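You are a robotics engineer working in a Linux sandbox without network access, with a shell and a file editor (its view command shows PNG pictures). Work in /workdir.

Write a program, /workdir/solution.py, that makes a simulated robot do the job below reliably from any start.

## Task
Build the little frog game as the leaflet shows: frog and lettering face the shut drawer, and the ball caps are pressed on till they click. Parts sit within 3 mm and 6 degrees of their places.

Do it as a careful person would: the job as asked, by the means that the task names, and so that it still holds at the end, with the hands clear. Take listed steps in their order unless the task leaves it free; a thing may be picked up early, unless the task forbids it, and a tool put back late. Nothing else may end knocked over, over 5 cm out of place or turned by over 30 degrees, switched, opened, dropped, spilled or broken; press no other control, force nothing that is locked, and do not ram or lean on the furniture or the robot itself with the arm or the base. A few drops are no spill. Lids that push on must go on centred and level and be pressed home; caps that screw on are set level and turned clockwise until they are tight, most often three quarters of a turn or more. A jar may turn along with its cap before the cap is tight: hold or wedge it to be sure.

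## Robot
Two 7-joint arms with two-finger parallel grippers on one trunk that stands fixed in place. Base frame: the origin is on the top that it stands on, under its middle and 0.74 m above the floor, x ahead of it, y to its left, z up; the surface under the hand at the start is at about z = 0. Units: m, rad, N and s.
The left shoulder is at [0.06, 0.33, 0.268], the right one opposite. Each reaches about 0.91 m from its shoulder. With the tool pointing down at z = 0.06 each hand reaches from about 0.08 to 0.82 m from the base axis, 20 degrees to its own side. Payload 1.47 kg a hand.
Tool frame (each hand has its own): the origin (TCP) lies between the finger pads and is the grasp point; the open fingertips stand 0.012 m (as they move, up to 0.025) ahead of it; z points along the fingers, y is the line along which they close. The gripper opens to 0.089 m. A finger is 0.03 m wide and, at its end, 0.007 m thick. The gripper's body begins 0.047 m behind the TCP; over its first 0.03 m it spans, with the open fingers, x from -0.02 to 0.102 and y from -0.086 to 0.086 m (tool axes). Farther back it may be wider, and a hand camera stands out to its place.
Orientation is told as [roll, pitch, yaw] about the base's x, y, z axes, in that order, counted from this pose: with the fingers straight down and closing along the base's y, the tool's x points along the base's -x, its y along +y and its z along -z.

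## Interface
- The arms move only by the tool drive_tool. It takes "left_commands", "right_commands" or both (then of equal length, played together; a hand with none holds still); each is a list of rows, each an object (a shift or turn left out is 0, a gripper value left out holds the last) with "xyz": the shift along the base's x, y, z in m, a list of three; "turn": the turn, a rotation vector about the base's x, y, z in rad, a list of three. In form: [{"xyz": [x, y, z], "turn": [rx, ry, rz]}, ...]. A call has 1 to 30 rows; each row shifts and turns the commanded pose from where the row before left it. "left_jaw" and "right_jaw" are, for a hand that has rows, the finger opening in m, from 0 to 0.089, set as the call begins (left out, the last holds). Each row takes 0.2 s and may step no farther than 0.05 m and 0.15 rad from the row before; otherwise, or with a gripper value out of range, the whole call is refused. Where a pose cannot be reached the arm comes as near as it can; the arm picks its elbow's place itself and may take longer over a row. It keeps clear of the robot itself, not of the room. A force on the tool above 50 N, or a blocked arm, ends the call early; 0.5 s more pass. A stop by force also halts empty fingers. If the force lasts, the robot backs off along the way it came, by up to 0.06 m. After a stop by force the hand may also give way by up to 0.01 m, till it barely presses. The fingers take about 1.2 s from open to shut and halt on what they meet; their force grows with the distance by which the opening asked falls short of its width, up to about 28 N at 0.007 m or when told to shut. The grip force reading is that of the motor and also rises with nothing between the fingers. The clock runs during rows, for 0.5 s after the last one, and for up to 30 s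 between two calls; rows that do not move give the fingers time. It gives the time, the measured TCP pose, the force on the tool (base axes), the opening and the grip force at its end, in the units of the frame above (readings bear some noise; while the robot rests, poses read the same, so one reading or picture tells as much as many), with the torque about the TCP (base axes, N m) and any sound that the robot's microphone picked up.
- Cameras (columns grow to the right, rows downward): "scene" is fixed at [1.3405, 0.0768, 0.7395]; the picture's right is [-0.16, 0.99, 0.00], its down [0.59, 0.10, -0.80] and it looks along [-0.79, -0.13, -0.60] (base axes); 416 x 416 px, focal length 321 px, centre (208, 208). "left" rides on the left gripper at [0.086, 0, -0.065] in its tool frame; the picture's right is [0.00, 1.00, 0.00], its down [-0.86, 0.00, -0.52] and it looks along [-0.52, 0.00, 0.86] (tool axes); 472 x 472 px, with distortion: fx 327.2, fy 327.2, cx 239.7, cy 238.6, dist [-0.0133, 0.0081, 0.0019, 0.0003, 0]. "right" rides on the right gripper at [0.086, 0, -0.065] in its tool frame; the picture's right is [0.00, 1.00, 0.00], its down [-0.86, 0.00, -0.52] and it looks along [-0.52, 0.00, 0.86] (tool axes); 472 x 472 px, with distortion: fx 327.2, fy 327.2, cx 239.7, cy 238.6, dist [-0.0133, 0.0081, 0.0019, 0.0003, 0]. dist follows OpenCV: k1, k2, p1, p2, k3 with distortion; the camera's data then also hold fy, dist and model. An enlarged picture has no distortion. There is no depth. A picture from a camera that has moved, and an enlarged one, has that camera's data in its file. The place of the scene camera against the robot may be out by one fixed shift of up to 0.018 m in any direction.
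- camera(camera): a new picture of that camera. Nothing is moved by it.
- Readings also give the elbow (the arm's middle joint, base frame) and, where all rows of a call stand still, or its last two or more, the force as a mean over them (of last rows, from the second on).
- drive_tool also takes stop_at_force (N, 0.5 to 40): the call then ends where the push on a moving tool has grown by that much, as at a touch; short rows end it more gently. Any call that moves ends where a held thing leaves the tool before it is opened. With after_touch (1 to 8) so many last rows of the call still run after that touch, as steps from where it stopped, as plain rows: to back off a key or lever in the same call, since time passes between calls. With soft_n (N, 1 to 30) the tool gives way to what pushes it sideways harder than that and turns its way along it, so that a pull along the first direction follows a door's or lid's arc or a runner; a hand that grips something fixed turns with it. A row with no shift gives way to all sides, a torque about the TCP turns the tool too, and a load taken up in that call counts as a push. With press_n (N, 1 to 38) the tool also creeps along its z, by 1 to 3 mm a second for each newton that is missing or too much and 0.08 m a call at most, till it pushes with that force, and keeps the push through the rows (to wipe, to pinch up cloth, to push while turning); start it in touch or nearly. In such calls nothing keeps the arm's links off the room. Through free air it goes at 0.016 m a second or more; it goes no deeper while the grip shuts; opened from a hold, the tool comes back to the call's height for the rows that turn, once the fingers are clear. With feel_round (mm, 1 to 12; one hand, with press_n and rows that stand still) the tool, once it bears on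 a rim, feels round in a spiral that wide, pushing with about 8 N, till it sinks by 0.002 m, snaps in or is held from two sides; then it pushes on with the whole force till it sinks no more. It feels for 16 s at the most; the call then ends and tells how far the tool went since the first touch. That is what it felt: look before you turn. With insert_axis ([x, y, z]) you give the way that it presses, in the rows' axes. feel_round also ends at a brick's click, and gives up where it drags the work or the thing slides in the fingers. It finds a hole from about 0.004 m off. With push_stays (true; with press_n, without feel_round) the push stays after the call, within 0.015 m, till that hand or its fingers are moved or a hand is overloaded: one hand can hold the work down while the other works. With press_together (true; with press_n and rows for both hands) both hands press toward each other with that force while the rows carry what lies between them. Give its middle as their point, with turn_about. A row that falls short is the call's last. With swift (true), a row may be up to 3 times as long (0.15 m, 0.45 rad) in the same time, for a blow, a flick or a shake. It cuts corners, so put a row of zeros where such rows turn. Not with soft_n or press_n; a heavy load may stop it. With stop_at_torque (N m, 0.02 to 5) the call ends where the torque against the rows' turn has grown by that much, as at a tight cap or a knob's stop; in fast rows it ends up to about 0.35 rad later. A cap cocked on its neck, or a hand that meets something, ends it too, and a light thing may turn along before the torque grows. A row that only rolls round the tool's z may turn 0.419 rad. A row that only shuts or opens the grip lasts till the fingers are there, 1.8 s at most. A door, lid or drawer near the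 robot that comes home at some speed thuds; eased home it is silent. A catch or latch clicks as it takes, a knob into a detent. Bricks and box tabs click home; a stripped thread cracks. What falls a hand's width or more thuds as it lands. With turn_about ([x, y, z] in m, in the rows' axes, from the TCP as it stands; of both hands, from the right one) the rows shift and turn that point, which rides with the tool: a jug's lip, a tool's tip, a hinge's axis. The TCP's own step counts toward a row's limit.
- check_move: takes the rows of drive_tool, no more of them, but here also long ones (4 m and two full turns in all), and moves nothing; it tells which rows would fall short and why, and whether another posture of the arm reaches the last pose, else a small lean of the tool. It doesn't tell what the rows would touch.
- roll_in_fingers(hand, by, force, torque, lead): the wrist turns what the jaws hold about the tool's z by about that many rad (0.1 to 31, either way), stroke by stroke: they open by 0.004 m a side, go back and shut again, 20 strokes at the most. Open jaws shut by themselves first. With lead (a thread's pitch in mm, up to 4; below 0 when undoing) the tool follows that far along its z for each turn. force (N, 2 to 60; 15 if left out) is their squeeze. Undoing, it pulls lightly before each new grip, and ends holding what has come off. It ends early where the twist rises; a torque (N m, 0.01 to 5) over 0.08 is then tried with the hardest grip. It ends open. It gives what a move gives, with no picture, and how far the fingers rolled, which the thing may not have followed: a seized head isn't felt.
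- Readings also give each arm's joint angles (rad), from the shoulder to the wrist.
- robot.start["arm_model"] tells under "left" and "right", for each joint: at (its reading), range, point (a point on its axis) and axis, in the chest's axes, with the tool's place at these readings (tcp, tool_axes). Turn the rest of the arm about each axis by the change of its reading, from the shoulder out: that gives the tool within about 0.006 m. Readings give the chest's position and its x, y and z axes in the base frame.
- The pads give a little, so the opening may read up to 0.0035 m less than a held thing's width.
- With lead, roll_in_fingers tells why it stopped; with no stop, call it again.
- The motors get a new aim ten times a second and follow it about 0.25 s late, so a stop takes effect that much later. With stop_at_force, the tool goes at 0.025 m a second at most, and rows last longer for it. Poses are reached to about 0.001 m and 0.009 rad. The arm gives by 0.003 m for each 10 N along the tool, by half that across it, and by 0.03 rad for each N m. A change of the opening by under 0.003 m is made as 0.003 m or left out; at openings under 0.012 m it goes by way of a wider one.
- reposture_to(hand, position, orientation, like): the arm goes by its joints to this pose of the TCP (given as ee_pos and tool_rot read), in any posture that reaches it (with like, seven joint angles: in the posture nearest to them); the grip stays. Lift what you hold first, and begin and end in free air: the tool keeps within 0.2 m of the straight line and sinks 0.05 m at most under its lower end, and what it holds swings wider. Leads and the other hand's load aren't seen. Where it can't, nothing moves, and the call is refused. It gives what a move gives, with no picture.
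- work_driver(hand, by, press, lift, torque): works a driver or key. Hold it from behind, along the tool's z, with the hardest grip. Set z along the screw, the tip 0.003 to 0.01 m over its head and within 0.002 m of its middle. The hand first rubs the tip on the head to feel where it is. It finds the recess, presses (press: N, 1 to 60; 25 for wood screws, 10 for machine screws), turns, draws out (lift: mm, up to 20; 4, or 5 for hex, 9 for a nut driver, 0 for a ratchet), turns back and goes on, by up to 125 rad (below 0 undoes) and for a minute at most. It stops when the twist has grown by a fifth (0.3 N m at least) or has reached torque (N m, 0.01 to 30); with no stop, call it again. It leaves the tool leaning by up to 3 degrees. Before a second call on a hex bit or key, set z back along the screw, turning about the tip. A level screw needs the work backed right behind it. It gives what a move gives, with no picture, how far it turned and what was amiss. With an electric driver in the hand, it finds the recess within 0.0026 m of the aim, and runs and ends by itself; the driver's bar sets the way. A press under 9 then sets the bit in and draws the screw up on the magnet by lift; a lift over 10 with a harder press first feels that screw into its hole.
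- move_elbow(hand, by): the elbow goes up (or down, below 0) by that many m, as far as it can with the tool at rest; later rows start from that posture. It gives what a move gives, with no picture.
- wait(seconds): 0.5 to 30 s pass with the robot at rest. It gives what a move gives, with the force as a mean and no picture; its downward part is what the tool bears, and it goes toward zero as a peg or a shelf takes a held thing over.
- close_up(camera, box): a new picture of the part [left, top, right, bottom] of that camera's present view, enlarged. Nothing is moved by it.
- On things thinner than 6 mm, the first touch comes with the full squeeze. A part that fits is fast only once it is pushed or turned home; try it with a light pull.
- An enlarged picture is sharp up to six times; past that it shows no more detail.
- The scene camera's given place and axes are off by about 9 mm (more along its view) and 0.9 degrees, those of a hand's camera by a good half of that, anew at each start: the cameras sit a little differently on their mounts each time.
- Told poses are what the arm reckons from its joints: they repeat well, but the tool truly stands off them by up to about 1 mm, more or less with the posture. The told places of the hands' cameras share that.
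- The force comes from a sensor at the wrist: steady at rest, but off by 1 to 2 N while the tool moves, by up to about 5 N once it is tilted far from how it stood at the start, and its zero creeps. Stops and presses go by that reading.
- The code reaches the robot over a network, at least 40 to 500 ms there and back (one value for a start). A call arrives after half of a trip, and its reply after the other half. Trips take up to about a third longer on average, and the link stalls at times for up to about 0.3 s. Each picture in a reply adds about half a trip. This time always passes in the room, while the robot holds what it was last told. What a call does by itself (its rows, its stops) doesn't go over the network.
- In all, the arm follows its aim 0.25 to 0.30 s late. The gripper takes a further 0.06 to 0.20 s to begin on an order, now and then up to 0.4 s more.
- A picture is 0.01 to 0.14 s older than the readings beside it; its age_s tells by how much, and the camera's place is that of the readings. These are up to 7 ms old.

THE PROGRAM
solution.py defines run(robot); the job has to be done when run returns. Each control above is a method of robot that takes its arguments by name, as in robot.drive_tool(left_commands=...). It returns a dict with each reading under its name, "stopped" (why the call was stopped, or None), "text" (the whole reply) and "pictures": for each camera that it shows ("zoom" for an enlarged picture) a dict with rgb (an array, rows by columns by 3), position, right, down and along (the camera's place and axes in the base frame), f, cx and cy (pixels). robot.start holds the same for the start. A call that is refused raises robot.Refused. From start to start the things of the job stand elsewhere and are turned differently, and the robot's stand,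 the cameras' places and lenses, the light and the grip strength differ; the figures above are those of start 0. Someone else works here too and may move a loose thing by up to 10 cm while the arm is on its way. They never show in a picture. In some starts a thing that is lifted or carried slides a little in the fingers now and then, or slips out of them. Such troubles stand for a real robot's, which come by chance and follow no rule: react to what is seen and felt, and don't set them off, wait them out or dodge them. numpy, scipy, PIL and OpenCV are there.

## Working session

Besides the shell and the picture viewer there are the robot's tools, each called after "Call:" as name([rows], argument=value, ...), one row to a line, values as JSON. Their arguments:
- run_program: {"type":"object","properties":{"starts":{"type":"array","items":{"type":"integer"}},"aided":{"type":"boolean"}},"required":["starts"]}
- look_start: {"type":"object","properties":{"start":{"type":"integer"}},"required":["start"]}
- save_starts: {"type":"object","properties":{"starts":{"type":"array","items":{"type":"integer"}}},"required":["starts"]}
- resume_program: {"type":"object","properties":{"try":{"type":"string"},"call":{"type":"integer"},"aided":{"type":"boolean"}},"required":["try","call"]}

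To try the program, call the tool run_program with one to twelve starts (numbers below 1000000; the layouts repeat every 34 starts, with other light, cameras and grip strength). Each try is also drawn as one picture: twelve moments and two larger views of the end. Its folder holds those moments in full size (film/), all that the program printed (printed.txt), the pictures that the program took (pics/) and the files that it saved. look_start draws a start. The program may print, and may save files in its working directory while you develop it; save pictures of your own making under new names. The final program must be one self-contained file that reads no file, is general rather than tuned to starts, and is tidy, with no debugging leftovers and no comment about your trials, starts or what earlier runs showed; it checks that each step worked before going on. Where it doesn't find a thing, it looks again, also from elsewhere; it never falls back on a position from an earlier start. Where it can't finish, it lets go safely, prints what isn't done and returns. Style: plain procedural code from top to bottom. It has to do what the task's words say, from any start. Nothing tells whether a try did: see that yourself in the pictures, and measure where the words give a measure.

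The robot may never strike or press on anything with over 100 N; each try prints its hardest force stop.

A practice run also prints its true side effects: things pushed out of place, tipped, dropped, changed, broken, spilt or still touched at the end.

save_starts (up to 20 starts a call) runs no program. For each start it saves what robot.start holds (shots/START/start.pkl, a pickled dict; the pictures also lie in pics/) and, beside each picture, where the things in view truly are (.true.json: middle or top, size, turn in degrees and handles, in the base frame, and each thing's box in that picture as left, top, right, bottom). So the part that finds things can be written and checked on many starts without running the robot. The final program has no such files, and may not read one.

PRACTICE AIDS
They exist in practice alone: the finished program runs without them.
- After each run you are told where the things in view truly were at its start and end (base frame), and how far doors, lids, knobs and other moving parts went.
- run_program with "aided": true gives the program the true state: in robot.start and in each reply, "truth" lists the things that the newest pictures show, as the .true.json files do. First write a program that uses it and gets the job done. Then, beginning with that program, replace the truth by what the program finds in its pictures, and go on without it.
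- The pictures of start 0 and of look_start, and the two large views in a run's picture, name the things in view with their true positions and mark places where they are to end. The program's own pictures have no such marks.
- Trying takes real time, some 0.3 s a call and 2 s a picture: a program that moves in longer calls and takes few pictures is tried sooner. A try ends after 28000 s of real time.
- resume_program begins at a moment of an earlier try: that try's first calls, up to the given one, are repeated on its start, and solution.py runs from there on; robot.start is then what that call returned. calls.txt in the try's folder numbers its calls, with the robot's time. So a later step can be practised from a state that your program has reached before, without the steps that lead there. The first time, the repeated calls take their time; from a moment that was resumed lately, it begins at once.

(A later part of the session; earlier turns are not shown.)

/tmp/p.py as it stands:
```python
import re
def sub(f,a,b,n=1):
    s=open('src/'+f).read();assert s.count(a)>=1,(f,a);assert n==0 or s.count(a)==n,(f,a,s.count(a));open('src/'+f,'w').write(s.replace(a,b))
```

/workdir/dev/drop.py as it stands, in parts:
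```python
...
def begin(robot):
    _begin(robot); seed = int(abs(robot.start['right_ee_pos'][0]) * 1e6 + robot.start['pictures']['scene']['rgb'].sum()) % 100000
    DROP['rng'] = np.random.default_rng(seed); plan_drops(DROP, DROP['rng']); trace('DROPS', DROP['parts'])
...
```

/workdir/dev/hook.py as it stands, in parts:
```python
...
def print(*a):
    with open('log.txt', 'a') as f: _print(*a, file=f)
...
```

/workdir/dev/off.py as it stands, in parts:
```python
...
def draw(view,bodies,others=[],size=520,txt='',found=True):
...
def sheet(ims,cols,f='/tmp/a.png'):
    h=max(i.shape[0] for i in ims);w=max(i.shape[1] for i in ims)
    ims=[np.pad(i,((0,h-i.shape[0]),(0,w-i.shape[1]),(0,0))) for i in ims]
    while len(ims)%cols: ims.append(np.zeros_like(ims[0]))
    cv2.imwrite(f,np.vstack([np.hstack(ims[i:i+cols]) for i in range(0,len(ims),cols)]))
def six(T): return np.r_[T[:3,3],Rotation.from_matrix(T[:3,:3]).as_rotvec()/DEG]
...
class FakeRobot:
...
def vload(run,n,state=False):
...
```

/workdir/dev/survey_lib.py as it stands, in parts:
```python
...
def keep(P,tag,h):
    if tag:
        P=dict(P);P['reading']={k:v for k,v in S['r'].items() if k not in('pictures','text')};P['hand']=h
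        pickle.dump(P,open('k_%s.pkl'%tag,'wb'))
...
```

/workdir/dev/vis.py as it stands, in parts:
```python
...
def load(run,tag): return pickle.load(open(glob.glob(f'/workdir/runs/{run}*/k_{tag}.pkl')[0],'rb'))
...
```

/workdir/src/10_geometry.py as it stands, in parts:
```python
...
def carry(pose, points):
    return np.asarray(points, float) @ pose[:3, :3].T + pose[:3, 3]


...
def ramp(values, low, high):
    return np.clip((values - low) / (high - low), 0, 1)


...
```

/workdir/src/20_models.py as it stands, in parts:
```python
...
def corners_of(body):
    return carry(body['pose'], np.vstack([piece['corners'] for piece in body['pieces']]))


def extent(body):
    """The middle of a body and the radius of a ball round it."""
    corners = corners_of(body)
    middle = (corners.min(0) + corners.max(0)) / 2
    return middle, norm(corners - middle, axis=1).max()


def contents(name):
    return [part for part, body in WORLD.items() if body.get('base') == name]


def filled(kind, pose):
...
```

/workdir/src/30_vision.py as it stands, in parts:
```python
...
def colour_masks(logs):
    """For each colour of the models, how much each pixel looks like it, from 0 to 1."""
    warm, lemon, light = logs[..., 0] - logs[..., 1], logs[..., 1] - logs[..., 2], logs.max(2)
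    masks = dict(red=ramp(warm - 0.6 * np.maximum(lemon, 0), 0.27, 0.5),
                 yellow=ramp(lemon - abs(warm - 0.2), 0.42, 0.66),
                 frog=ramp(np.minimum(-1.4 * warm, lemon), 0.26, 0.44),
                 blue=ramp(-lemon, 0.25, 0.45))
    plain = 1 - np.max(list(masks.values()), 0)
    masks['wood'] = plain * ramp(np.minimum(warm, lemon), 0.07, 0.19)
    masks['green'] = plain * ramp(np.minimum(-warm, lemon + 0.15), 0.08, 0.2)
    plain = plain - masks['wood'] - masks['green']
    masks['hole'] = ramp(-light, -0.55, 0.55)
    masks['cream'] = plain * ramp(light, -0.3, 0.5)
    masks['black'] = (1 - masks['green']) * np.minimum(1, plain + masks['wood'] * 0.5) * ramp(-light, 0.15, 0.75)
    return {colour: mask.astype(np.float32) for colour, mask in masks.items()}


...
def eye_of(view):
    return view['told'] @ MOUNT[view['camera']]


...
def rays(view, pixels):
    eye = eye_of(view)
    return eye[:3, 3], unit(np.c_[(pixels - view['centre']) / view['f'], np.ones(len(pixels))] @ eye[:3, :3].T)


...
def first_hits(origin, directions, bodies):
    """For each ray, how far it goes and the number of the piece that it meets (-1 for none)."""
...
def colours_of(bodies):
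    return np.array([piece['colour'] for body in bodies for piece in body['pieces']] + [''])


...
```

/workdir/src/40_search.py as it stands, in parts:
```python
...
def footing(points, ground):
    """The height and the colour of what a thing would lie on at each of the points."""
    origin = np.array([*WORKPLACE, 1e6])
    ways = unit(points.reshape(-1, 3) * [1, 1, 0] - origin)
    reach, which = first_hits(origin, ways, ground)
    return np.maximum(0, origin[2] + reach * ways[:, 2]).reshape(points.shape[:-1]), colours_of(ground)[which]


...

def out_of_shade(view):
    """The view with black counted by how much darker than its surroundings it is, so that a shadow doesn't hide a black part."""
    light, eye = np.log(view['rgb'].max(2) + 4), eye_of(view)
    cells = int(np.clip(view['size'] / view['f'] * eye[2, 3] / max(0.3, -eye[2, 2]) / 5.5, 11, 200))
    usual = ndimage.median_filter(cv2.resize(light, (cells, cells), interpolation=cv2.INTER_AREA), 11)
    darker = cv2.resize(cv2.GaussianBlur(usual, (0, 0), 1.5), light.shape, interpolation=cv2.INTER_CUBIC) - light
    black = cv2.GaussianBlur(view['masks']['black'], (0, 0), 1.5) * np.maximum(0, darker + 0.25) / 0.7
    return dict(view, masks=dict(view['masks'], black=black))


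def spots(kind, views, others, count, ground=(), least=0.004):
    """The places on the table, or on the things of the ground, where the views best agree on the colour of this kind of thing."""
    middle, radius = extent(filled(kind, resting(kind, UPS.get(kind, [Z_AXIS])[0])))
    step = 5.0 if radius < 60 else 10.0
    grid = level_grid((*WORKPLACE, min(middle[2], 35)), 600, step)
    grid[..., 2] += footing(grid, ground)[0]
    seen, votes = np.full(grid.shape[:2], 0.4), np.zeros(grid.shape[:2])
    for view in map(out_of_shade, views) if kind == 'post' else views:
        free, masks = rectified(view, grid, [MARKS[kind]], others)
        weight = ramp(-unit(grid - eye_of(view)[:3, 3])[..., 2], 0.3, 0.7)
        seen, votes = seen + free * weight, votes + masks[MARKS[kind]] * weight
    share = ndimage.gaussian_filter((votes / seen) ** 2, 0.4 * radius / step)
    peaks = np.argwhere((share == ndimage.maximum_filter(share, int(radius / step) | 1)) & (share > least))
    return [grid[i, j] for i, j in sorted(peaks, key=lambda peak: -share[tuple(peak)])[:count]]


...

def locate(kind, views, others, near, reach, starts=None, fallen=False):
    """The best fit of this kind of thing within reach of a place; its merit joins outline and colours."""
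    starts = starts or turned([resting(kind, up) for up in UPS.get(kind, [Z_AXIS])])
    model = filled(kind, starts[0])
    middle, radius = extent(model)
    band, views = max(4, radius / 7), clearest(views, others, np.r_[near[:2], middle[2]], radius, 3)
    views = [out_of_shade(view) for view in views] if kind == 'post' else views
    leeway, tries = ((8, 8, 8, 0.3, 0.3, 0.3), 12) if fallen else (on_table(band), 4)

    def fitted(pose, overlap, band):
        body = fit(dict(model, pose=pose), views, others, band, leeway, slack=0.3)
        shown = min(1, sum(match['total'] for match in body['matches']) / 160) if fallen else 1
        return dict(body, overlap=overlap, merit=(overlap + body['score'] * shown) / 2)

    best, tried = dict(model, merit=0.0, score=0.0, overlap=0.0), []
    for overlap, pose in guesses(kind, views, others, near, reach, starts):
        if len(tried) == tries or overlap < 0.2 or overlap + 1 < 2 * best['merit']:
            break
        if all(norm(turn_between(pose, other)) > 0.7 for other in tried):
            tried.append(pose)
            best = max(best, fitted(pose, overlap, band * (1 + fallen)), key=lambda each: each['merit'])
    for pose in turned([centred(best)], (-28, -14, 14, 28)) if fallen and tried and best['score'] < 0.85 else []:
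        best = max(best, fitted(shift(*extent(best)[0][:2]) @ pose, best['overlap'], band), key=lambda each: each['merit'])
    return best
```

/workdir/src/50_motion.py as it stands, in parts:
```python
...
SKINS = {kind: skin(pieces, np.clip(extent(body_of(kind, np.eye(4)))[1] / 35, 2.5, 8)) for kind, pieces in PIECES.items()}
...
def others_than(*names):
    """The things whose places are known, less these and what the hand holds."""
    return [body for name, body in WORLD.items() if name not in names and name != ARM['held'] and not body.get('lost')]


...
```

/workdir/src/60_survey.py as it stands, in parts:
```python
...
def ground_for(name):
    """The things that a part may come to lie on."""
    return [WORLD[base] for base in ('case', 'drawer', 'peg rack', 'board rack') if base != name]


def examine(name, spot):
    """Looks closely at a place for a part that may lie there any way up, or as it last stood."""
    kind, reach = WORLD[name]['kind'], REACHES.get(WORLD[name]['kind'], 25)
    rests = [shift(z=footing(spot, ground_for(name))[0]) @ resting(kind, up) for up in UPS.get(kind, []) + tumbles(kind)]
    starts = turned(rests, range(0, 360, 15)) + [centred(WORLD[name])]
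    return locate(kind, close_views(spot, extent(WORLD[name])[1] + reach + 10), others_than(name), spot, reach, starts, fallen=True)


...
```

```bash
cd /workdir; for s in 300 304 306; do echo "== $s"; grep -E "TROUBLE|AGAIN|TRUTH|DROP|GAVE|confirm (post|wheel|cap)" runs/042_start$s/log.txt -n | cut -c1-130 | sed 's/  */ /g' | awk '/DROP |TRUTH|GAVE/{c=0} {c++; if(c<=17) print}' | head -62; done
```

```text
== 300
1: * DROPS ['post 1', 'cap 2']
159: * confirm post 1 0.96 [ 0.1 -0.2 -0.1 0.1 0.1 -0.2]
165: * DROP post 1 16 22 [507.4 -75.9 206. ]
170: * TRUTH post 1 ['[332. 127. 30.] yaw 135.0 tilt 0', '[498. -80. 83.] yaw 89.0 tilt 0']
171: * TROUBLE DROPPED
174: * AGAIN post 1
186: * AGAIN examined [400. 70. 6.] 0.16 0.26
191: * AGAIN examined [-125. 325. 6.] 0.36 0.33
201: * AGAIN examined [370. 45. 6.] 0.26 0.51
211: * AGAIN examined [ 580. -170. 6.] 0.51 0.66
224: * AGAIN examined [550. 5. 6.] 0.38 0.25
235: * AGAIN examined [ 600. -110. 6.] 0.42 0.6
245: * AGAIN examined [605. -90. 6.] 0.46 0.42
269: * AGAIN examined [1050. 65. 6.] 0.0 0.0
292: * AGAIN examined [1025. 190. 6.] 0.0 0.0
314: * AGAIN examined [1050. 245. 6.] 0.0 0.0
320: * AGAIN examined [ 15. 450. 6.] 0.42 0.41
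330: * AGAIN examined [495. -75. 63.6] 0.54 0.54
341: * AGAIN examined [ 340. -140. 6.] 0.29 0.52
342: * TROUBLE the post 1 was not found again
710: * GAVE UP post 1 the post 1 was not found again [(array([498., -80., 83.]), 89.0, 0), (array([332., 127., 30.]), 135.0, 0)
718: * confirm post 2 0.93 [ 0. -0.3 -0. 0.1 -0. -0.3]
744: * confirm wheel 0.94 0.95 [-2. -0.6 -0. -0. -0. 0.6]
774: * AGAIN wheel
786: * AGAIN examined [ 530. -125. 71.9] 0.69 0.5
787: * AGAIN found wheel [ 530.2 -124.5 71.7 35.6 -16.9 73.7] moved [-2.7 -2.5]
788: * TROUBLE the wheel isn't in its place
794: * confirm wheel 0.58 0.26 [ -0.4 -0.9 0.5 -8.1 -4. -12.2]
795: * AGAIN wheel
808: * AGAIN examined [ 530. -125. 71.9] 0.92 0.95
809: * AGAIN found wheel [ 531. -125.2 72. 14.7 -32.9 66.4] moved [ 0.8 -0.7]
815: * confirm wheel 0.84 0.83 [-0.6 0.2 0.3 -0.1 0. -0.1]
827: * AGAIN wheel
839: * AGAIN examined [ 540. -390. 14.4] 0.96 0.98
840: * AGAIN found wheel [ 540.5 -390.6 13. 0.2 -0.1 123.2] moved [-1.7 1.3]
845: * confirm wheel 0.94 0.95 [-0.9 0.5 -0. -0. 0. 0.1]
875: * AGAIN wheel
1782: * GAVE UP wheel the wheel isn't in its place [(array([ 533., -123., 72.]), -106.0, 34)]
1895: * confirm cap 1 0.94 0.93 [-0.1 -1.2 -1.8 -0.5 0. -0. ]
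1925: * confirm cap 2 0.95 0.95 [-0.1 -1.5 -0.8 0.3 0. -0. ]
1931: * DROP cap 2 22 32 [ 747.2 -357.4 96. ]
1936: * TRUTH cap 2 ['[ 346. -177. 186.] yaw -122.0 tilt 0', '[ 684. -382. 13.] yaw 76.0 tilt 90']
1937: * TROUBLE DROPPED
1940: * AGAIN cap 2
1953: * AGAIN examined [ 535. -125. 70.7] 0.62 0.4
1954: * AGAIN found cap 2 [ 527.6 -124.1 90.4 140.5 66.9 63.7] moved [ -1.8 -97.9]
1959: * confirm cap 2 0.57 0.32 [ 6.1 1.7 5.9 -68.7 -59.3 87.7]
1960: * AGAIN cap 2
1972: * AGAIN examined [ 535. -120. 70.7] 0.63 0.39
1973: * AGAIN found cap 2 [ 527.4 -124.2 90.6 137.8 68.3 63.6] moved [-0.1 -0.1]
1979: * confirm cap 2 0.57 0.29 [-8.1 2.7 -4.3 1.3 1.2 -1.6]
1980: * AGAIN cap 2
1992: * AGAIN examined [ 535. -125. 70.7] 0.62 0.38
1993: * AGAIN found cap 2 [ 527.3 -124. 90.2 138.5 68.3 62.7] moved [-0.2 0.2]
1999: * confirm cap 2 0.52 0.23 [ 1.4 1.4 2. 16.5 15.6 -21.9]
2000: * AGAIN cap 2
2012: * AGAIN examined [ 535. -125. 70.7] 0.63 0.39
2013: * AGAIN found cap 2 [ 527.3 -124.3 90.3 126.9 81.2 59.2] moved [ 0.1 -0.3]
== 304
1: * DROPS ['post 1', 'cap 2']
201: * confirm post 1 0.94 [ 0.1 -0.4 -0. 0.1 -0.1 0.2]
207: * DROP post 1 6 8 [440.1 -28.2 168.1]
212: * TRUTH post 1 ['[332. 198. 30.] yaw 135.0 tilt 0', '[440. -37. 83.] yaw 119.0 tilt 1']
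213: * TROUBLE DROPPED
216: * AGAIN post 1
228: * AGAIN examined [380. 130. 6.] 0.0 0.0
239: * AGAIN examined [485. 90. 6.] 0.37 0.47
250: * AGAIN examined [ 415. -115. 6.] 0.64 0.58
251: * AGAIN found post 1 [ 421. -131.2 1. 24.2 -74.7 -125.6] moved [-22. -86.5]
252: * TROUBLE there is no way to move the post 1
253: * TROUBLE there is no way to move the post 1
254: * TROUBLE there is no way to move the post 1
255: * TROUBLE there is no way to move the post 1
256: * TROUBLE there is no way to move the post 1
257: * TROUBLE there is no way to move the post 1
258: * TROUBLE there is no way to move the post 1
259: * TROUBLE there is no way to move the post 1
260: * TROUBLE there is no way to move the post 1
261: * TROUBLE there is no way to move the post 1
264: * GAVE UP post 1 there is no way to move the post 1 [(array([453., -64., 64.]), 27.0, 90), (array([332., 198., 30.]), 135.
271: * confirm post 2 0.95 [ 0.1 -0.3 -0. 0.1 -0. -0. ]
391: * TROUBLE the post 2 would not go in
417: * confirm post 2 0.93 [ 0.1 -0.9 -0.1 0.1 -0.1 0.5]
442: * confirm wheel 0.95 0.95 [ 0.4 0.5 -0. 0. -0. -0. ]
559: * confirm cap 1 0.96 0.96 [-0.1 -0.7 -1. 0.6 0. 0. ]
588: * confirm cap 2 0.96 0.96 [-0.1 -0.1 -0.8 -0.7 0. 0. ]
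594: * DROP cap 2 8 22 [ 558. -219.6 121.4]
599: * TRUTH cap 2 ['[1081. -364. 10.] yaw 146.0 tilt 68', '[1116. -353. -138.] yaw 136.0 tilt 101', '[546. 108. 186.] yaw 149.
600: * TROUBLE DROPPED
603: * AGAIN cap 2
640: * TROUBLE the cap 2 was not found again
641: * TROUBLE the drawer's knob is out of reach
642: * TROUBLE the drawer's knob is out of reach
643: * TROUBLE the drawer's knob is out of reach
644: * TROUBLE the drawer's knob is out of reach
645: * TROUBLE the drawer's knob is out of reach
646: * TROUBLE the drawer's knob is out of reach
647: * TROUBLE the drawer's knob is out of reach
648: * TROUBLE the drawer's knob is out of reach
649: * TROUBLE the drawer's knob is out of reach
650: * TROUBLE the drawer's knob is out of reach
652: * GAVE UP cap 2 the drawer's knob is out of reach [(array([546., 108., 186.]), 149.0, 0), (array([1311., -508., -727.]), 47.
== 306
1: * DROPS ['post 1', 'cap 1']
46: * confirm cap 1 0.96 0.96 [-0. -0.3 -0.4 -0.6 -0. -0. ]
198: * confirm post 1 0.91 [ 0.1 -0.5 -0. 0.1 -0. 0.1]
204: * DROP post 1 2 18 [380.4 143.6 144.9]
209: * TRUTH post 1 ['[325. 49. 6.] yaw -136.0 tilt 90', '[332. 198. 30.] yaw 135.0 tilt 0']
210: * TROUBLE DROPPED
213: * AGAIN post 1
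225: * AGAIN examined [ 510. -180. 6.] 0.5 0.32
230: * AGAIN examined [-150. 350. 6.] 0.53 0.41
240: * AGAIN examined [335. 60. 6.] 0.64 0.7
241: * AGAIN found post 1 [ 314.3 36.6 5.6 -101.1 -44.1 -101.7] moved [-79.8 -79.7]
246: * confirm post 1 0.41 0.26 [ -0. -0.5 -10.1 -0.7 -0. 0. ]
247: * AGAIN post 1
262: * AGAIN examined [ 510. -180. 6.] 0.49 0.45
274: * AGAIN examined [ 450. -225. 6.] 0.46 0.64
289: * AGAIN examined [335. 60. 6.] 0.65 0.73
290: * AGAIN found post 1 [ 314.2 36.6 5.7 -101.3 -44.3 -101.7] moved [-0.1 -0. ]
295: * confirm post 1 0.48 0.3 [ -0.2 0.1 -10.2 -0.4 -0. 0. ]
296: * AGAIN post 1
309: * AGAIN examined [ 510. -180. 6.] 0.49 0.3
321: * AGAIN examined [ 450. -225. 6.] 0.47 0.52
931: * GAVE UP post 1 the post 1 was not found again [(array([325., 49., 6.]), -136.0, 90), (array([332., 198., 30.]), 135.0,
938: * confirm post 2 0.93 [ 0.1 -0.3 -0. 0.1 0. -0.1]
963: * confirm wheel 0.19 0.11 [ -2.2 30.7 -0. 0. -0. -35.7]
964: * AGAIN wheel
976: * AGAIN examined [605. 30. 14.4] 0.95 0.96
977: * AGAIN found wheel [603.7 28.6 13.8 -0. 0.3 37.3] moved [-28. 42.2]
982: * confirm wheel 0.95 0.95 [-0.2 -0. -0. -0. -0. -0.1]
1013: * TROUBLE the wheel isn't in its place
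1020: * confirm wheel 0.88 0.83 [-0.4 0.2 -0.3 0.1 0. -0.2]
1050: * TROUBLE the wheel isn't in its place
1055: * confirm wheel 0.95 0.96 [-0.1 -0.2 -0.1 -0.1 -0. 0.1]
1085: * TROUBLE the wheel isn't in its place
1091: * confirm wheel 0.93 0.91 [-0.1 -0.1 -0.1 -0. -0. 0. ]
1104: * AGAIN wheel
1117: * AGAIN examined [ 690. -465. 14.4] 0.95 0.95
1118: * AGAIN found wheel [ 690.1 -465.6 13.5 0.2 0. 168.3] moved [-9.5 2.1]
1123: * confirm wheel 0.95 0.96 [ 0.4 -0.2 -0. 0. 0. 0. ]
1407: * DROP cap 1 18 38 [340.8 -7.4 265.6]
1412: * TRUTH cap 1 ['[ 808. -357. 13.] yaw -92.0 tilt 90', '[344. -90. 71.] yaw -6.0 tilt 90']
1413: * TROUBLE DROPPED
1416: * AGAIN cap 1
1430: * AGAIN examined [340. -90. 70.2] 0.7 0.55
1431: * AGAIN found cap 1 [343.8 -74.2 65.4 51.4 -64.6 88.4] moved [ 6.7 -64.2]
1436: * confirm cap 1 0.75 0.6 [ 0.1 1.2 0.3 1.6 -0.4 0.5]
1444: * AGAIN cap 1
1457: * AGAIN examined [345. -90. 70.2] 0.72 0.58
1458: * AGAIN found cap 1 [346.5 -71.9 65.8 40.1 -80.4 106.9] moved [ 7.8 17.2]
1464: * confirm cap 1 0.81 0.72 [ 0.5 1.2 0.7 1.8 -1.4 0.6]
1472: * AGAIN cap 1
1484: * AGAIN examined [345. -85. 70.2] 0.73 0.6
1485: * AGAIN found cap 1 [347.2 -69.2 67.4 61.2 -67.4 76.5] moved [ 9.4 16.5]
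1490: * confirm cap 1 0.78 0.68 [-0.4 -1.4 1.3 -3.4 0.3 -0.4]
1504: * AGAIN cap 1
1517: * AGAIN examined [ 695. -450. 12.5] 0.96 0.98
1518: * AGAIN found cap 1 [ 693.5 -465.7 12. -78.9 -61.5 -74.1] moved [-5.3 -1.5]
```

```bash
cd /workdir; sed -n '320,330p' runs/042_start300/log.txt | cut -c1-60 | grep view; echo; sed -n '240,250p' runs/042_start304/log.txt | cut -c1-60| grep view; echo; sed -n '229,240p' runs/042_start306/log.txt | cut -c1-60| grep view; cat dev/views.py
```

```text
   #257 view 77 right
   #259 view 78 right
   #261 view 79 right
   #263 view 80 right
   #264 view 81 scene

   #179 view 52 right
   #181 view 53 right
   #183 view 54 right
   #185 view 55 right
   #186 view 56 scene

   #169 view 53 scene
   #171 view 54 right
   #173 view 55 right
   #175 view 56 right
   #177 view 57 right
   #178 view 58 scene
exec(open('/workdir/dev/off.py').read())
# views.py RUN cols size n n n ... (a-b ranges) : saved views with the world model of that moment drawn if size ends in m
run=sys.argv[1];cols=int(sys.argv[2]);model=sys.argv[3].endswith('m');size=int(sys.argv[3].rstrip('m'));ns=[]
for a in sys.argv[4:]: ns+=list(range(int(a.split('-')[0]),int(a.split('-')[-1])+1))
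ims=[]
for n in ns:
    v=vload(run,n,True);bs=[]
    if model:
        bs=[b for k,b in WORLD.items() if k!=ARM['held'] and k!='robot']
        if ARM['held']: bs.append(dict(WORLD[ARM['held']],pose=ARM['tool']@ARM['hold']))
    ims.append(draw(v,bs,size=size,txt='%d #%d'%(n,v['d']['call'])))
sheet(ims,cols)
```

```bash
cd /workdir; python dev/views.py 42.300 5 300 77-81; cp /tmp/a.png /tmp/a1.png; python dev/views.py 42.304 5 300 52-56; cp /tmp/a.png /tmp/a2.png; python dev/views.py 42.306 5 300 54-58; python -c "
import cv2,numpy as np
ims=[cv2.imread(f) for f in ('/tmp/a1.png','/tmp/a2.png','/tmp/a.png')];cv2.imwrite('/tmp/a.png',np.vstack(ims))"
```

```text
(no output)
```

View /tmp/a.png

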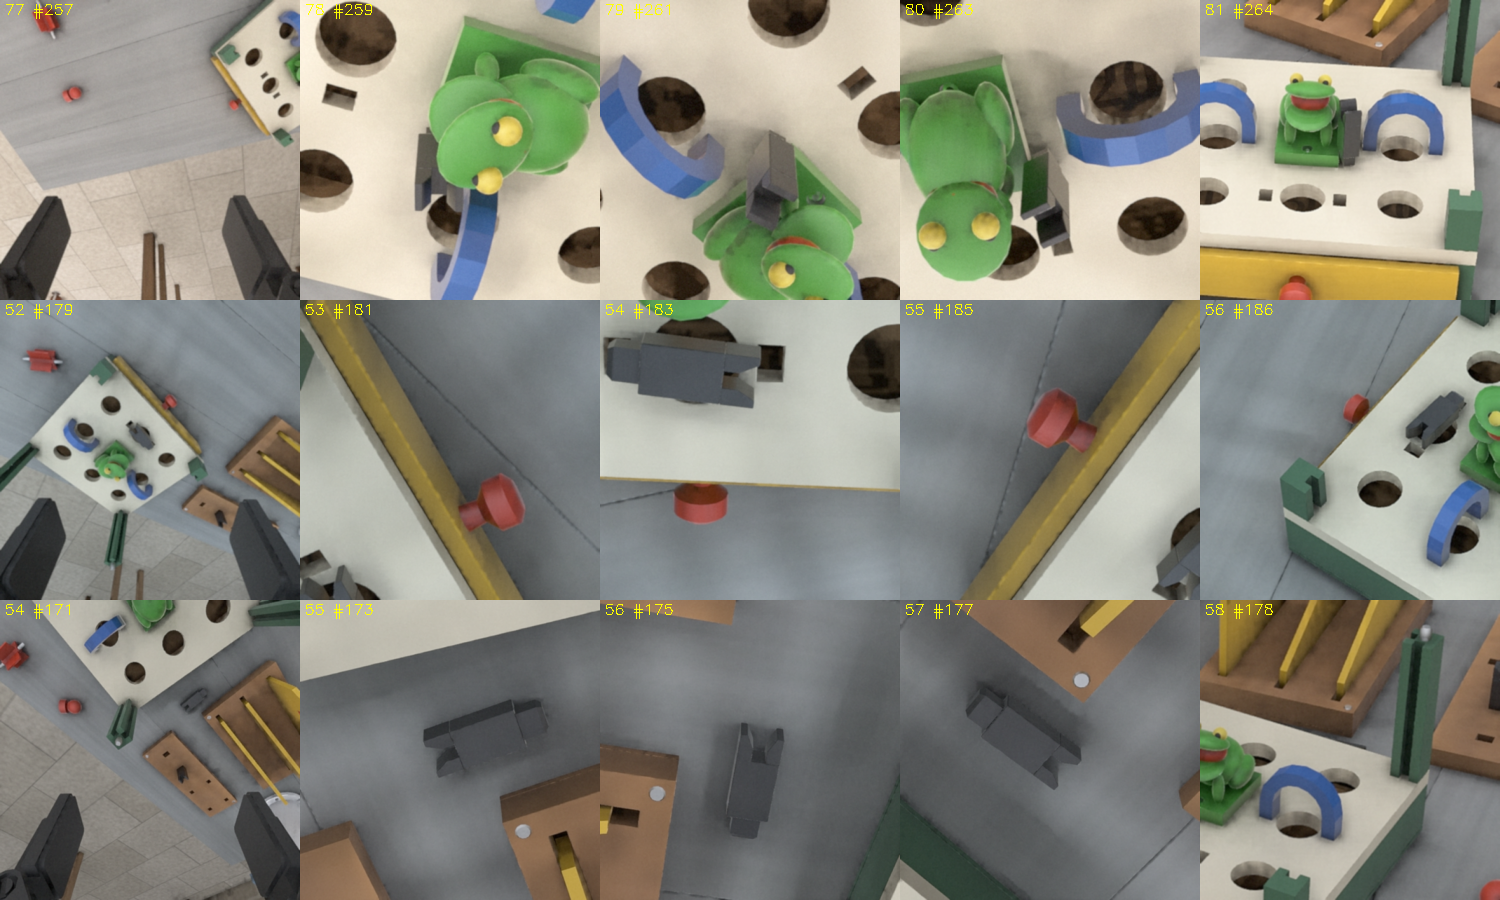

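```bash
cd /workdir; cp -r src backup/src_v2e; cat > dev/searchset.py <<'E'
"""index of all saved searches: /tmp/searches.pkl = [(run, name, [lookout views], [(spot, close views)], true centres)]"""
import glob,re,pickle,os,numpy as np
KIND={'game case':'case','score drawer':'drawer','frog':'frog','ball cap':'cap','mill wheel':'wheel','mill post':'post','bridge':'bridge','back board':'back','side board':'side','leaflet':'leaflet'}
out=[]
for d in sorted(glob.glob('/workdir/runs/03[468]_*')+glob.glob('/workdir/runs/04[2-9]_*')):
    if not os.path.exists(d+'/log.txt'): continue
    run='%d.%s'%(int(d.split('/')[-1][:3]),d.split('start')[1]);cur=None
    for l in open(d+'/log.txt'):
        m=re.match(r'  \* AGAIN (frog|wheel|back|(?:cap|post|bridge|side) \d)$',l.rstrip())
        if m: cur=dict(run=run,name=m[1],looks=[],exams=[],pend=[],found=False);out.append(cur);continue
        if not cur: continue
        m=re.match(r'   #\d+ view (\d+) (\w+)',l)
        if m: cur['pend'].append((int(m[1]),m[2]))
        m=re.match(r'  \* AGAIN examined \[(.*)\] (\S+) (\S+)',l)
        if m:
            p=cur['pend'];k=len(p)-1
            big=lambda n: pickle.load(open(d+'/v_%03d.pkl'%n,'rb'))['view']['f']>400
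            while k>0 and p[k-1][1]=='right' and len(p)-k<4 and big(p[k-1][0]): k-=1
            cur['looks']+=[n for n,_ in p[:k]];cur['exams'].append((np.array(m[1].split(),float),[n for n,_ in p[k:]],float(m[2])));cur['pend']=[]
        if 'AGAIN found' in l or 'TROUBLE' in l:
            cur['looks']+=[n for n,_ in cur['pend']];cur['found']='found' in l and 'not' not in l;ts={}
            for n in cur['looks'][:6]+sum((e[1] for e in cur['exams'][:1]),[]):
                for t in pickle.load(open(d+'/v_%03d.pkl'%n,'rb'))['truth'] or []:
                    if KIND[t['name']]==cur['name'].split()[0]: ts[tuple(np.round(np.array(t['centre'])*200))]=t
            cur['truth']=list(ts.values());cur=None
out=[c for c in out if 'truth' in c]
seen=set();keep=[]
for c in out:
    key=(c['run'],c['name'],tuple(sorted(tuple(np.round(np.array(t['centre'])*50)) for t in c['truth'])))
    if key not in seen: seen.add(key);keep.append(c)
pickle.dump(keep,open('/tmp/searches.pkl','wb'))
import collections;print(len(out),len(keep),collections.Counter(c['name'].split()[0] for c in keep))
E
time python dev/searchset.py
```

```text
354 106 Counter({'cap': 31, 'wheel': 23, 'side': 16, 'frog': 13, 'post': 13, 'back': 7, 'bridge': 3})
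real	0m16.082s
user	0m1.555s
sys	0m3.113s
```

```bash
cd /workdir; cat > dev/searchtest.py <<'E'
exec(open('/workdir/dev/off.py').read())
def trace(*a): pass
import multiprocessing as mp
S=[c for c in pickle.load(open('/tmp/searches.pkl','rb')) if c['name'].split()[0] in sys.argv[1].split(',') and (len(sys.argv)<4 or c['run'] in sys.argv[3:])]
def one(c):
    global close_views
    name=c['name'];kind=name.split()[0];begin(FakeRobot(0))
    views=[vload(c['run'],n,k==0) for k,n in enumerate(c['looks'][:5])]
    others=others_than(name);ts=[t for t in c['truth'] if all(norm(1000*np.array(t['centre'])-extent(b)[0])>12 for b in others if b['kind']==kind)]
    if not ts: return '%s %s no truth'%(c['run'],name)
    t=ts[-1];p=1000*np.array(t['centre']);s='%s %s %s tilt %s:'%(c['run'],name,p.round(),t.get('tilt'))
    if 's' in sys.argv[2]:
        for k in (2,3,5):
            sp=spots(kind,views[:k],others,12,ground_for(name),0.05);r=[i for i,q in enumerate(sp) if norm((q-p)[:2])<25]
            s+=' %s/%d'%(r[0] if r else '-',len(sp))
    if 'e' in sys.argv[2]:
        for spot,ns,m in c['exams'][:8]+[e for e in c['exams'][8:] if norm((e[0]-p)[:2])<25][:1]:
            if len(ns)<3: continue
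            vs=[vload(c['run'],n) for n in ns];close_views=lambda *a:vs
            b=examine(name,spot);d=norm(extent(b)[0]-p)
            s+=' | %s%.2f>%.2f(%.2f)%s'%('T' if norm((spot-p)[:2])<30 else 'f',m,b['merit'],b['score'],' d%.0f'%d if d<40 else '')
    return s
with mp.Pool(2) as P:
    for s in P.imap(one,S): print(s)
E
export OMP_NUM_THREADS=1 OPENBLAS_NUM_THREADS=1; time python dev/searchtest.py post s
```

```text
36.61 post 1 [399.  74.   6.] tilt 90: -/7 0/12 0/8
42.300 post 1 [498. -80.  83.] tilt 0: -/5 4/8 7/12
42.303 post 1 [307. 111.  25.] tilt 180: 0/3 0/3 0/3
42.303 post 1 [ 514. -348.   25.] tilt 180: 0/2 0/2 0/2
42.303 post 1 no truth
42.303 post 1 [ 509. -349.   25.] tilt 180: 0/1 0/1 0/1
42.303 post 1 [ 516. -350.   25.] tilt 180: 0/1 0/1 0/1
42.303 post 1 [ 529. -350.    9.] tilt 90: 0/1 0/1 0/1
42.304 post 1 [453. -64.  64.] tilt 90: -/1 -/3 -/5
42.305 post 2 [373.  94.   6.] tilt 90: 0/4 0/4 0/4
42.305 post 2 [ 606. -249.    6.] tilt 90: 0/3 0/3 0/3
42.306 post 1 [325.  49.   6.] tilt 90: 1/5 0/6 2/9
42.311 post 2 [385. 218.  17.] tilt 117: 0/3 0/3 0/3
real	0m6.746s
user	0m11.075s
sys	0m0.300s
```

```bash
cd /workdir; cat > /tmp/e.py <<'E'
exec(open('/tmp/p.py').read())
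s=open('src/40_search.py').read()
a=s.index('def out_of_shade');b=s.index('def spots')
s=s[:a]+'''def out_of_shade(view, others):
    """The view with black counted by how much darker it is than the same surface nearby, so that a black part stands out in any light."""
    light, eye, bodies = np.log(view['rgb'].max(2) + 4), eye_of(view), others + view['screens']
    scaled = lambda image, size: cv2.resize(image, (size, size), interpolation=cv2.INTER_AREA if size < len(image) else cv2.INTER_LINEAR)
    span = view['size'] / view['f'] * eye[2, 3] / max(0.3, -eye[2, 2])
    fine, coarse = int(np.clip(span / 1.5, 60, 236)), int(np.clip(span / 5.5, 11, 200))
    pixels = (np.mgrid[:fine, :fine].reshape(2, -1)[::-1].T + 0.5) * view['size'] / fine - 0.5
    surfaces = np.unique(colours_of(bodies)[first_hits(*rays(view, pixels), bodies)[1]], return_inverse=True)[1].reshape(fine, fine)
    level = np.array(ndimage.median(scaled(light, fine), surfaces, np.arange(surfaces.max() + 1)))[surfaces]
    shade = cv2.GaussianBlur(ndimage.median_filter(scaled(scaled(light, fine) - level, coarse), 11), (0, 0), 1.5)
    darker = scaled(ndimage.minimum_filter(level, 3), len(light)) + scaled(shade, len(light)) - light
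    return dict(view, masks=dict(view['masks'], black=(view['masks']['grey'] * ramp(darker, -0.15, 0.55)).astype(np.float32)))


'''+s[b:]
open('src/40_search.py','w').write(s)
sub('40_search.py',"for view in map(out_of_shade, views) if kind == 'post' else views:","for view in [out_of_shade(view, others) for view in views] if kind == 'post' else views:")
sub('40_search.py',"[out_of_shade(view) for view in views]","[out_of_shade(view, others) for view in views]")
sub('30_vision.py',"""    masks['black'] = (1 - masks['green']) * np.minimum(1, plain + masks['wood'] * 0.5) * ramp(-light, 0.15, 0.75)""","""    masks['grey'] = (1 - masks['green']) * np.minimum(1, plain + masks['wood'] * 0.5)
    masks['black'] = masks['grey'] * ramp(-light, 0.15, 0.75)""")
E
python /tmp/e.py; cat > /tmp/q.py <<'E'
exec(open('dev/off.py').read())
begin(FakeRobot(0))
ims=[]
for run,ns in (('42.300',(77,79,80,81)),('42.304',(52,53,54,56)),('42.306',(54,55,56,57))):
    for n in ns:
        v=vload(run,n,True);t=time.time();w=out_of_shade(v,others_than('post 1'))
        ims.append(cv2.resize((np.dstack([w['masks']['black']]*3)*255).astype(np.uint8),(280,280)))
print(time.time()-t);sheet(ims,4)
E
export OMP_NUM_THREADS=1 OPENBLAS_NUM_THREADS=1;python /tmp/q.py;  time python dev/searchtest.py post se
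```

```text
0.03131914138793945
36.61 post 1 [399.  74.   6.] tilt 90: -/4 0/12 0/12 | f0.33>0.00(0.00) | T0.52>0.62(0.42) d4 | f0.53>0.33(0.33) | f0.48>0.54(0.37) d24 | f0.48>0.56(0.43) | f0.27>0.00(0.00) | f0.58>0.47(0.41) | f0.30>0.24(0.35)
42.300 post 1 [498. -80.  83.] tilt 0: 1/8 0/8 4/11 | f0.16>0.26(0.30) | f0.26>0.24(0.31) | f0.51>0.46(0.27) | f0.38>0.41(0.14) | f0.42>0.39(0.50) | f0.46>0.43(0.30) | T0.54>0.69(0.71) d2
42.303 post 1 [307. 111.  25.] tilt 180: 0/10 0/10 0/10 | T0.82>0.79(0.77) d2
42.303 post 1 [ 514. -348.   25.] tilt 180: 0/3 0/3 0/3 | T0.88>0.86(0.83) d2
42.303 post 1 no truth
42.303 post 1 [ 509. -349.   25.] tilt 180: 0/4 0/4 0/4 | T0.89>0.86(0.83) d2
42.303 post 1 [ 516. -350.   25.] tilt 180: 0/4 0/4 0/4 | T0.83>0.84(0.79) d2
42.303 post 1 [ 529. -350.    9.] tilt 90: 0/5 0/5 0/5 | T0.80>0.84(0.83) d2
42.304 post 1 [453. -64.  64.] tilt 90: -/3 -/6 -/12 | f0.00>0.23(0.48) | f0.37>0.34(0.14) | f0.64>0.60(0.53)
42.305 post 2 [373.  94.   6.] tilt 90: 0/12 0/12 0/12 | T0.73>0.70(0.67) d2
42.305 post 2 [ 606. -249.    6.] tilt 90: 0/5 0/5 0/5 | T0.76>0.76(0.72) d2
42.306 post 1 [325.  49.   6.] tilt 90: 1/7 0/11 3/12 | f0.50>0.52(0.36) | T0.64>0.60(0.67) d2
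42.311 post 2 [385. 218.  17.] tilt 117: 0/9 0/9 0/9 | T0.69>0.69(0.69) d3
real	0m48.079s
user	1m29.281s
sys	0m0.749s
```

View /tmp/a.png

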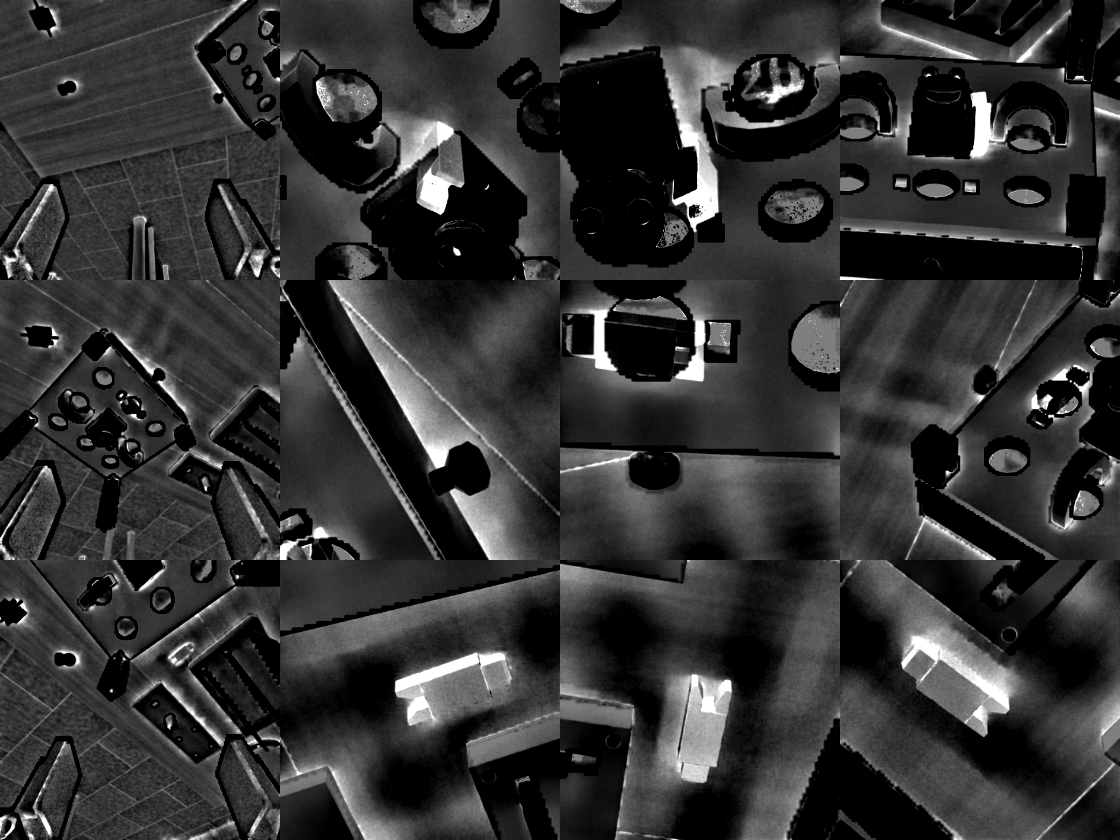

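```bash
cd /workdir; cat > /tmp/q.py <<'E'
exec(open('dev/off.py').read())
begin(FakeRobot(0));S=pickle.load(open('/tmp/searches.pkl','rb'));ims=[]
for run,k in (('36.61',1),('42.306',2),('36.61',4)):
    c=[c for c in S if c['run']==run and 'post' in c['name']][0];spot,ns,m=c['exams'][k]
    vs=[vload(run,n,True) for n in ns];close_views=lambda *a:vs
    b=examine(c['name'],spot);print(b['merit'],b['score'],b['overlap'],six(b['pose']))
    row=[draw(m['view'],[b],size=400,txt='%d/%d'%(len(m['points']),m['total'])) for m in b['matches']]
    ims+=(row+[0*row[0]]*3)[:3]
sheet(ims,3)
E
python /tmp/q.py
```

```text
0.6170001124741931 0.421455938697318 0.8125443 [414.83  79.64   3.99  28.09 -69.37   6.31]
0.6033978482473243 0.6650485436893204 0.54174715 [ 314.32   36.62    5.69 -101.11  -43.96 -101.68]
0.5649909263765308 0.43309859154929575 0.69688326 [580.1  -99.37   1.99   3.59 -48.85 119.85]
```

View /tmp/a.png

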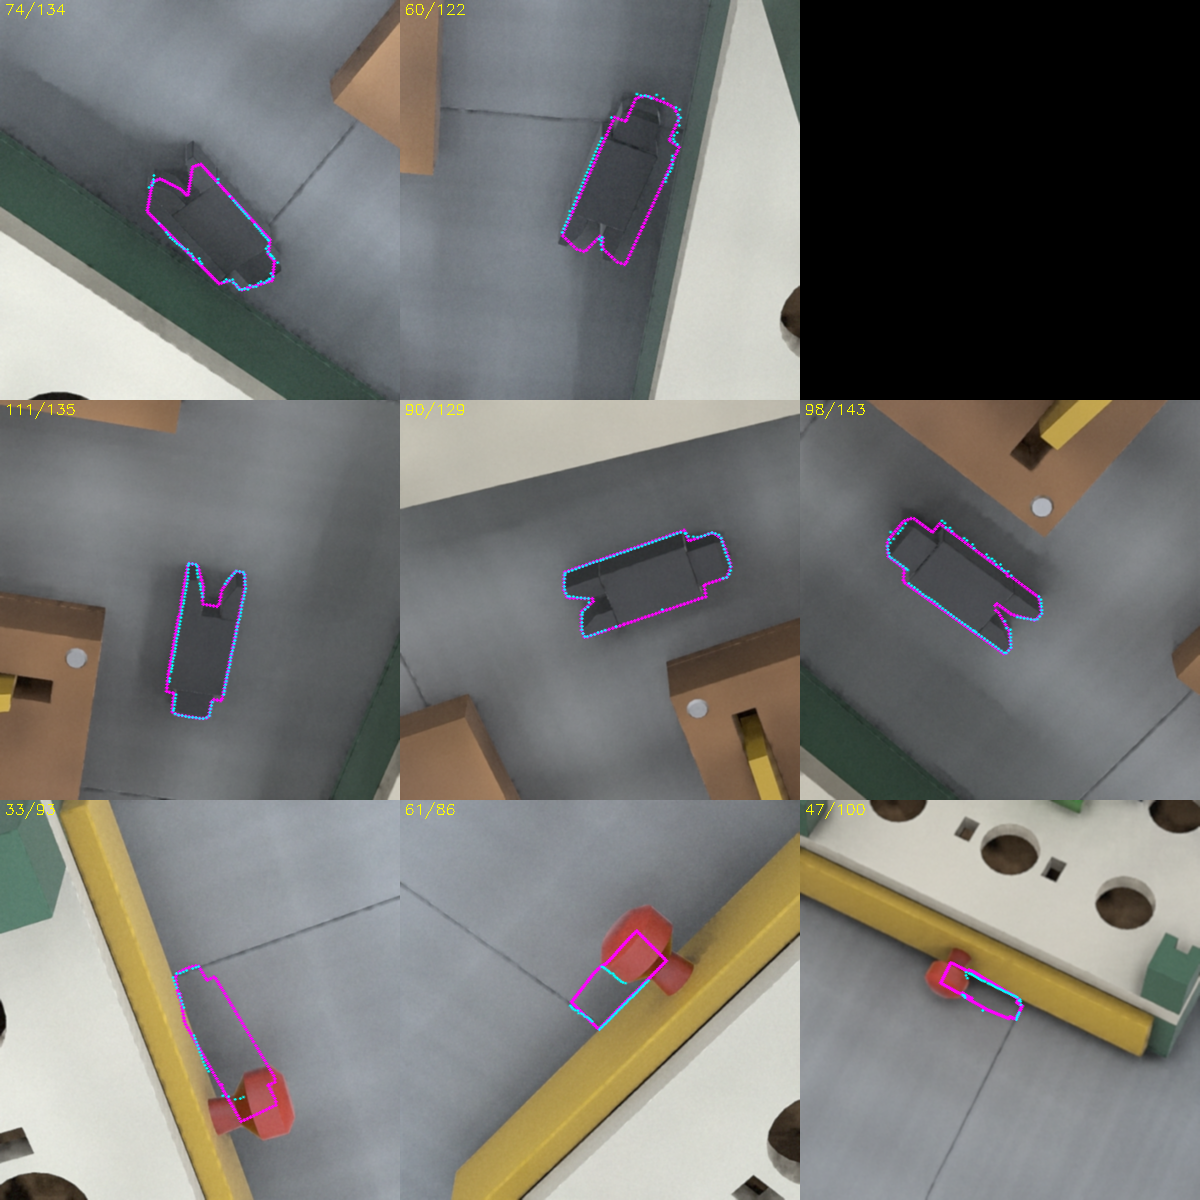

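```bash
cd /workdir; cat > /tmp/e.py <<'E'
exec(open('/tmp/p.py').read())
sub('40_search.py',"""    return dict(view, masks=dict(view['masks'], black=(view['masks']['grey'] * ramp(darker, -0.15, 0.55)).astype(np.float32)))
""","""    sharpened = darker + 1.5 * (cv2.GaussianBlur(light, (0, 0), 4) - light).clip(-0.1, 0.1)
    return dict(view, masks=dict(view['masks'], black=(view['masks']['grey'] * np.maximum(0, sharpened + 0.2) / 0.7).astype(np.float32)))
""")
sub('40_search.py','''def locate(kind,''','''def clashes(body, others):
    """Whether a part at this pose would cut into the table or into one of the other things."""
    middle, radius = extent(body)
    points = np.vstack([np.zeros((0, 3))] + [carry(other['pose'], SKINS[other['kind']]) for other in others])
    points = points[norm(points - middle, axis=1) < radius]
    points = carry(inv(body['pose']), points[footing(points, others)[1] != 'hole'])
    inside = sum(((points @ piece['planes'][:, :3].T + piece['planes'][:, 3]).max(1) < -3.5).sum() for piece in body['pieces'])
    return inside > 2 or corners_of(body)[:, 2].min() < -4


def locate(kind,''')
sub('40_search.py',"""        return dict(body, overlap=overlap, merit=(overlap + body['score'] * shown) / 2)
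""","""        return dict(body, overlap=overlap, merit=(overlap + body['score'] * shown) / (4 if fallen and clashes(body, others) else 2))
""")
s=open('src/50_motion.py').read()
line=[l for l in s.split('\n') if l.startswith('SKINS')][0]
sub('50_motion.py',line+'\n','')
sub('20_models.py','''def contents(name):''',line+'''


def contents(name):''')
E
python /tmp/e.py; export OMP_NUM_THREADS=1 OPENBLAS_NUM_THREADS=1;  time python dev/searchtest.py post se
```

```text
36.61 post 1 [399.  74.   6.] tilt 90: -/12 0/12 0/12 | f0.33>0.12(0.19) | T0.52>0.64(0.51) d14 | f0.53>0.36(0.27) | f0.48>0.58(0.43) d29 | f0.48>0.58(0.42) | f0.27>0.27(0.29) | f0.58>0.53(0.44) | f0.30>0.35(0.40)
42.300 post 1 [498. -80.  83.] tilt 0: 8/12 7/12 11/12 | f0.16>0.34(0.26) | f0.26>0.34(0.37) | f0.51>0.40(0.21) | f0.38>0.50(0.30) | f0.42>0.30(0.73) | f0.46>0.29(0.65) | T0.54>0.71(0.74) d2
42.303 post 1 [307. 111.  25.] tilt 180: 0/12 0/12 0/12 | T0.82>0.83(0.86) d2
42.303 post 1 [ 514. -348.   25.] tilt 180: 0/12 0/12 0/12 | T0.88>0.89(0.90) d2
42.303 post 1 no truth
42.303 post 1 [ 509. -349.   25.] tilt 180: 0/12 0/12 0/12 | T0.89>0.89(0.89) d2
42.303 post 1 [ 516. -350.   25.] tilt 180: 0/12 0/12 0/12 | T0.83>0.86(0.86) d2
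42.303 post 1 [ 529. -350.    9.] tilt 90: 0/12 0/12 0/12 | T0.80>0.89(0.93) d2
42.304 post 1 [453. -64.  64.] tilt 90: -/12 -/12 -/12 | f0.00>0.31(0.58) | f0.37>0.41(0.17) | f0.64>0.58(0.46)
42.305 post 2 [373.  94.   6.] tilt 90: 0/12 0/12 0/12 | T0.73>0.77(0.78) d2
42.305 post 2 [ 606. -249.    6.] tilt 90: 0/12 0/12 0/12 | T0.76>0.82(0.84) d2
42.306 post 1 [325.  49.   6.] tilt 90: 1/12 2/12 6/12 | f0.50>0.51(0.31) | T0.64>0.67(0.75) d2
42.311 post 2 [385. 218.  17.] tilt 117: 0/12 0/12 0/12 | T0.69>0.76(0.81) d3
real	0m52.539s
user	1m36.525s
sys	0m1.023s
```

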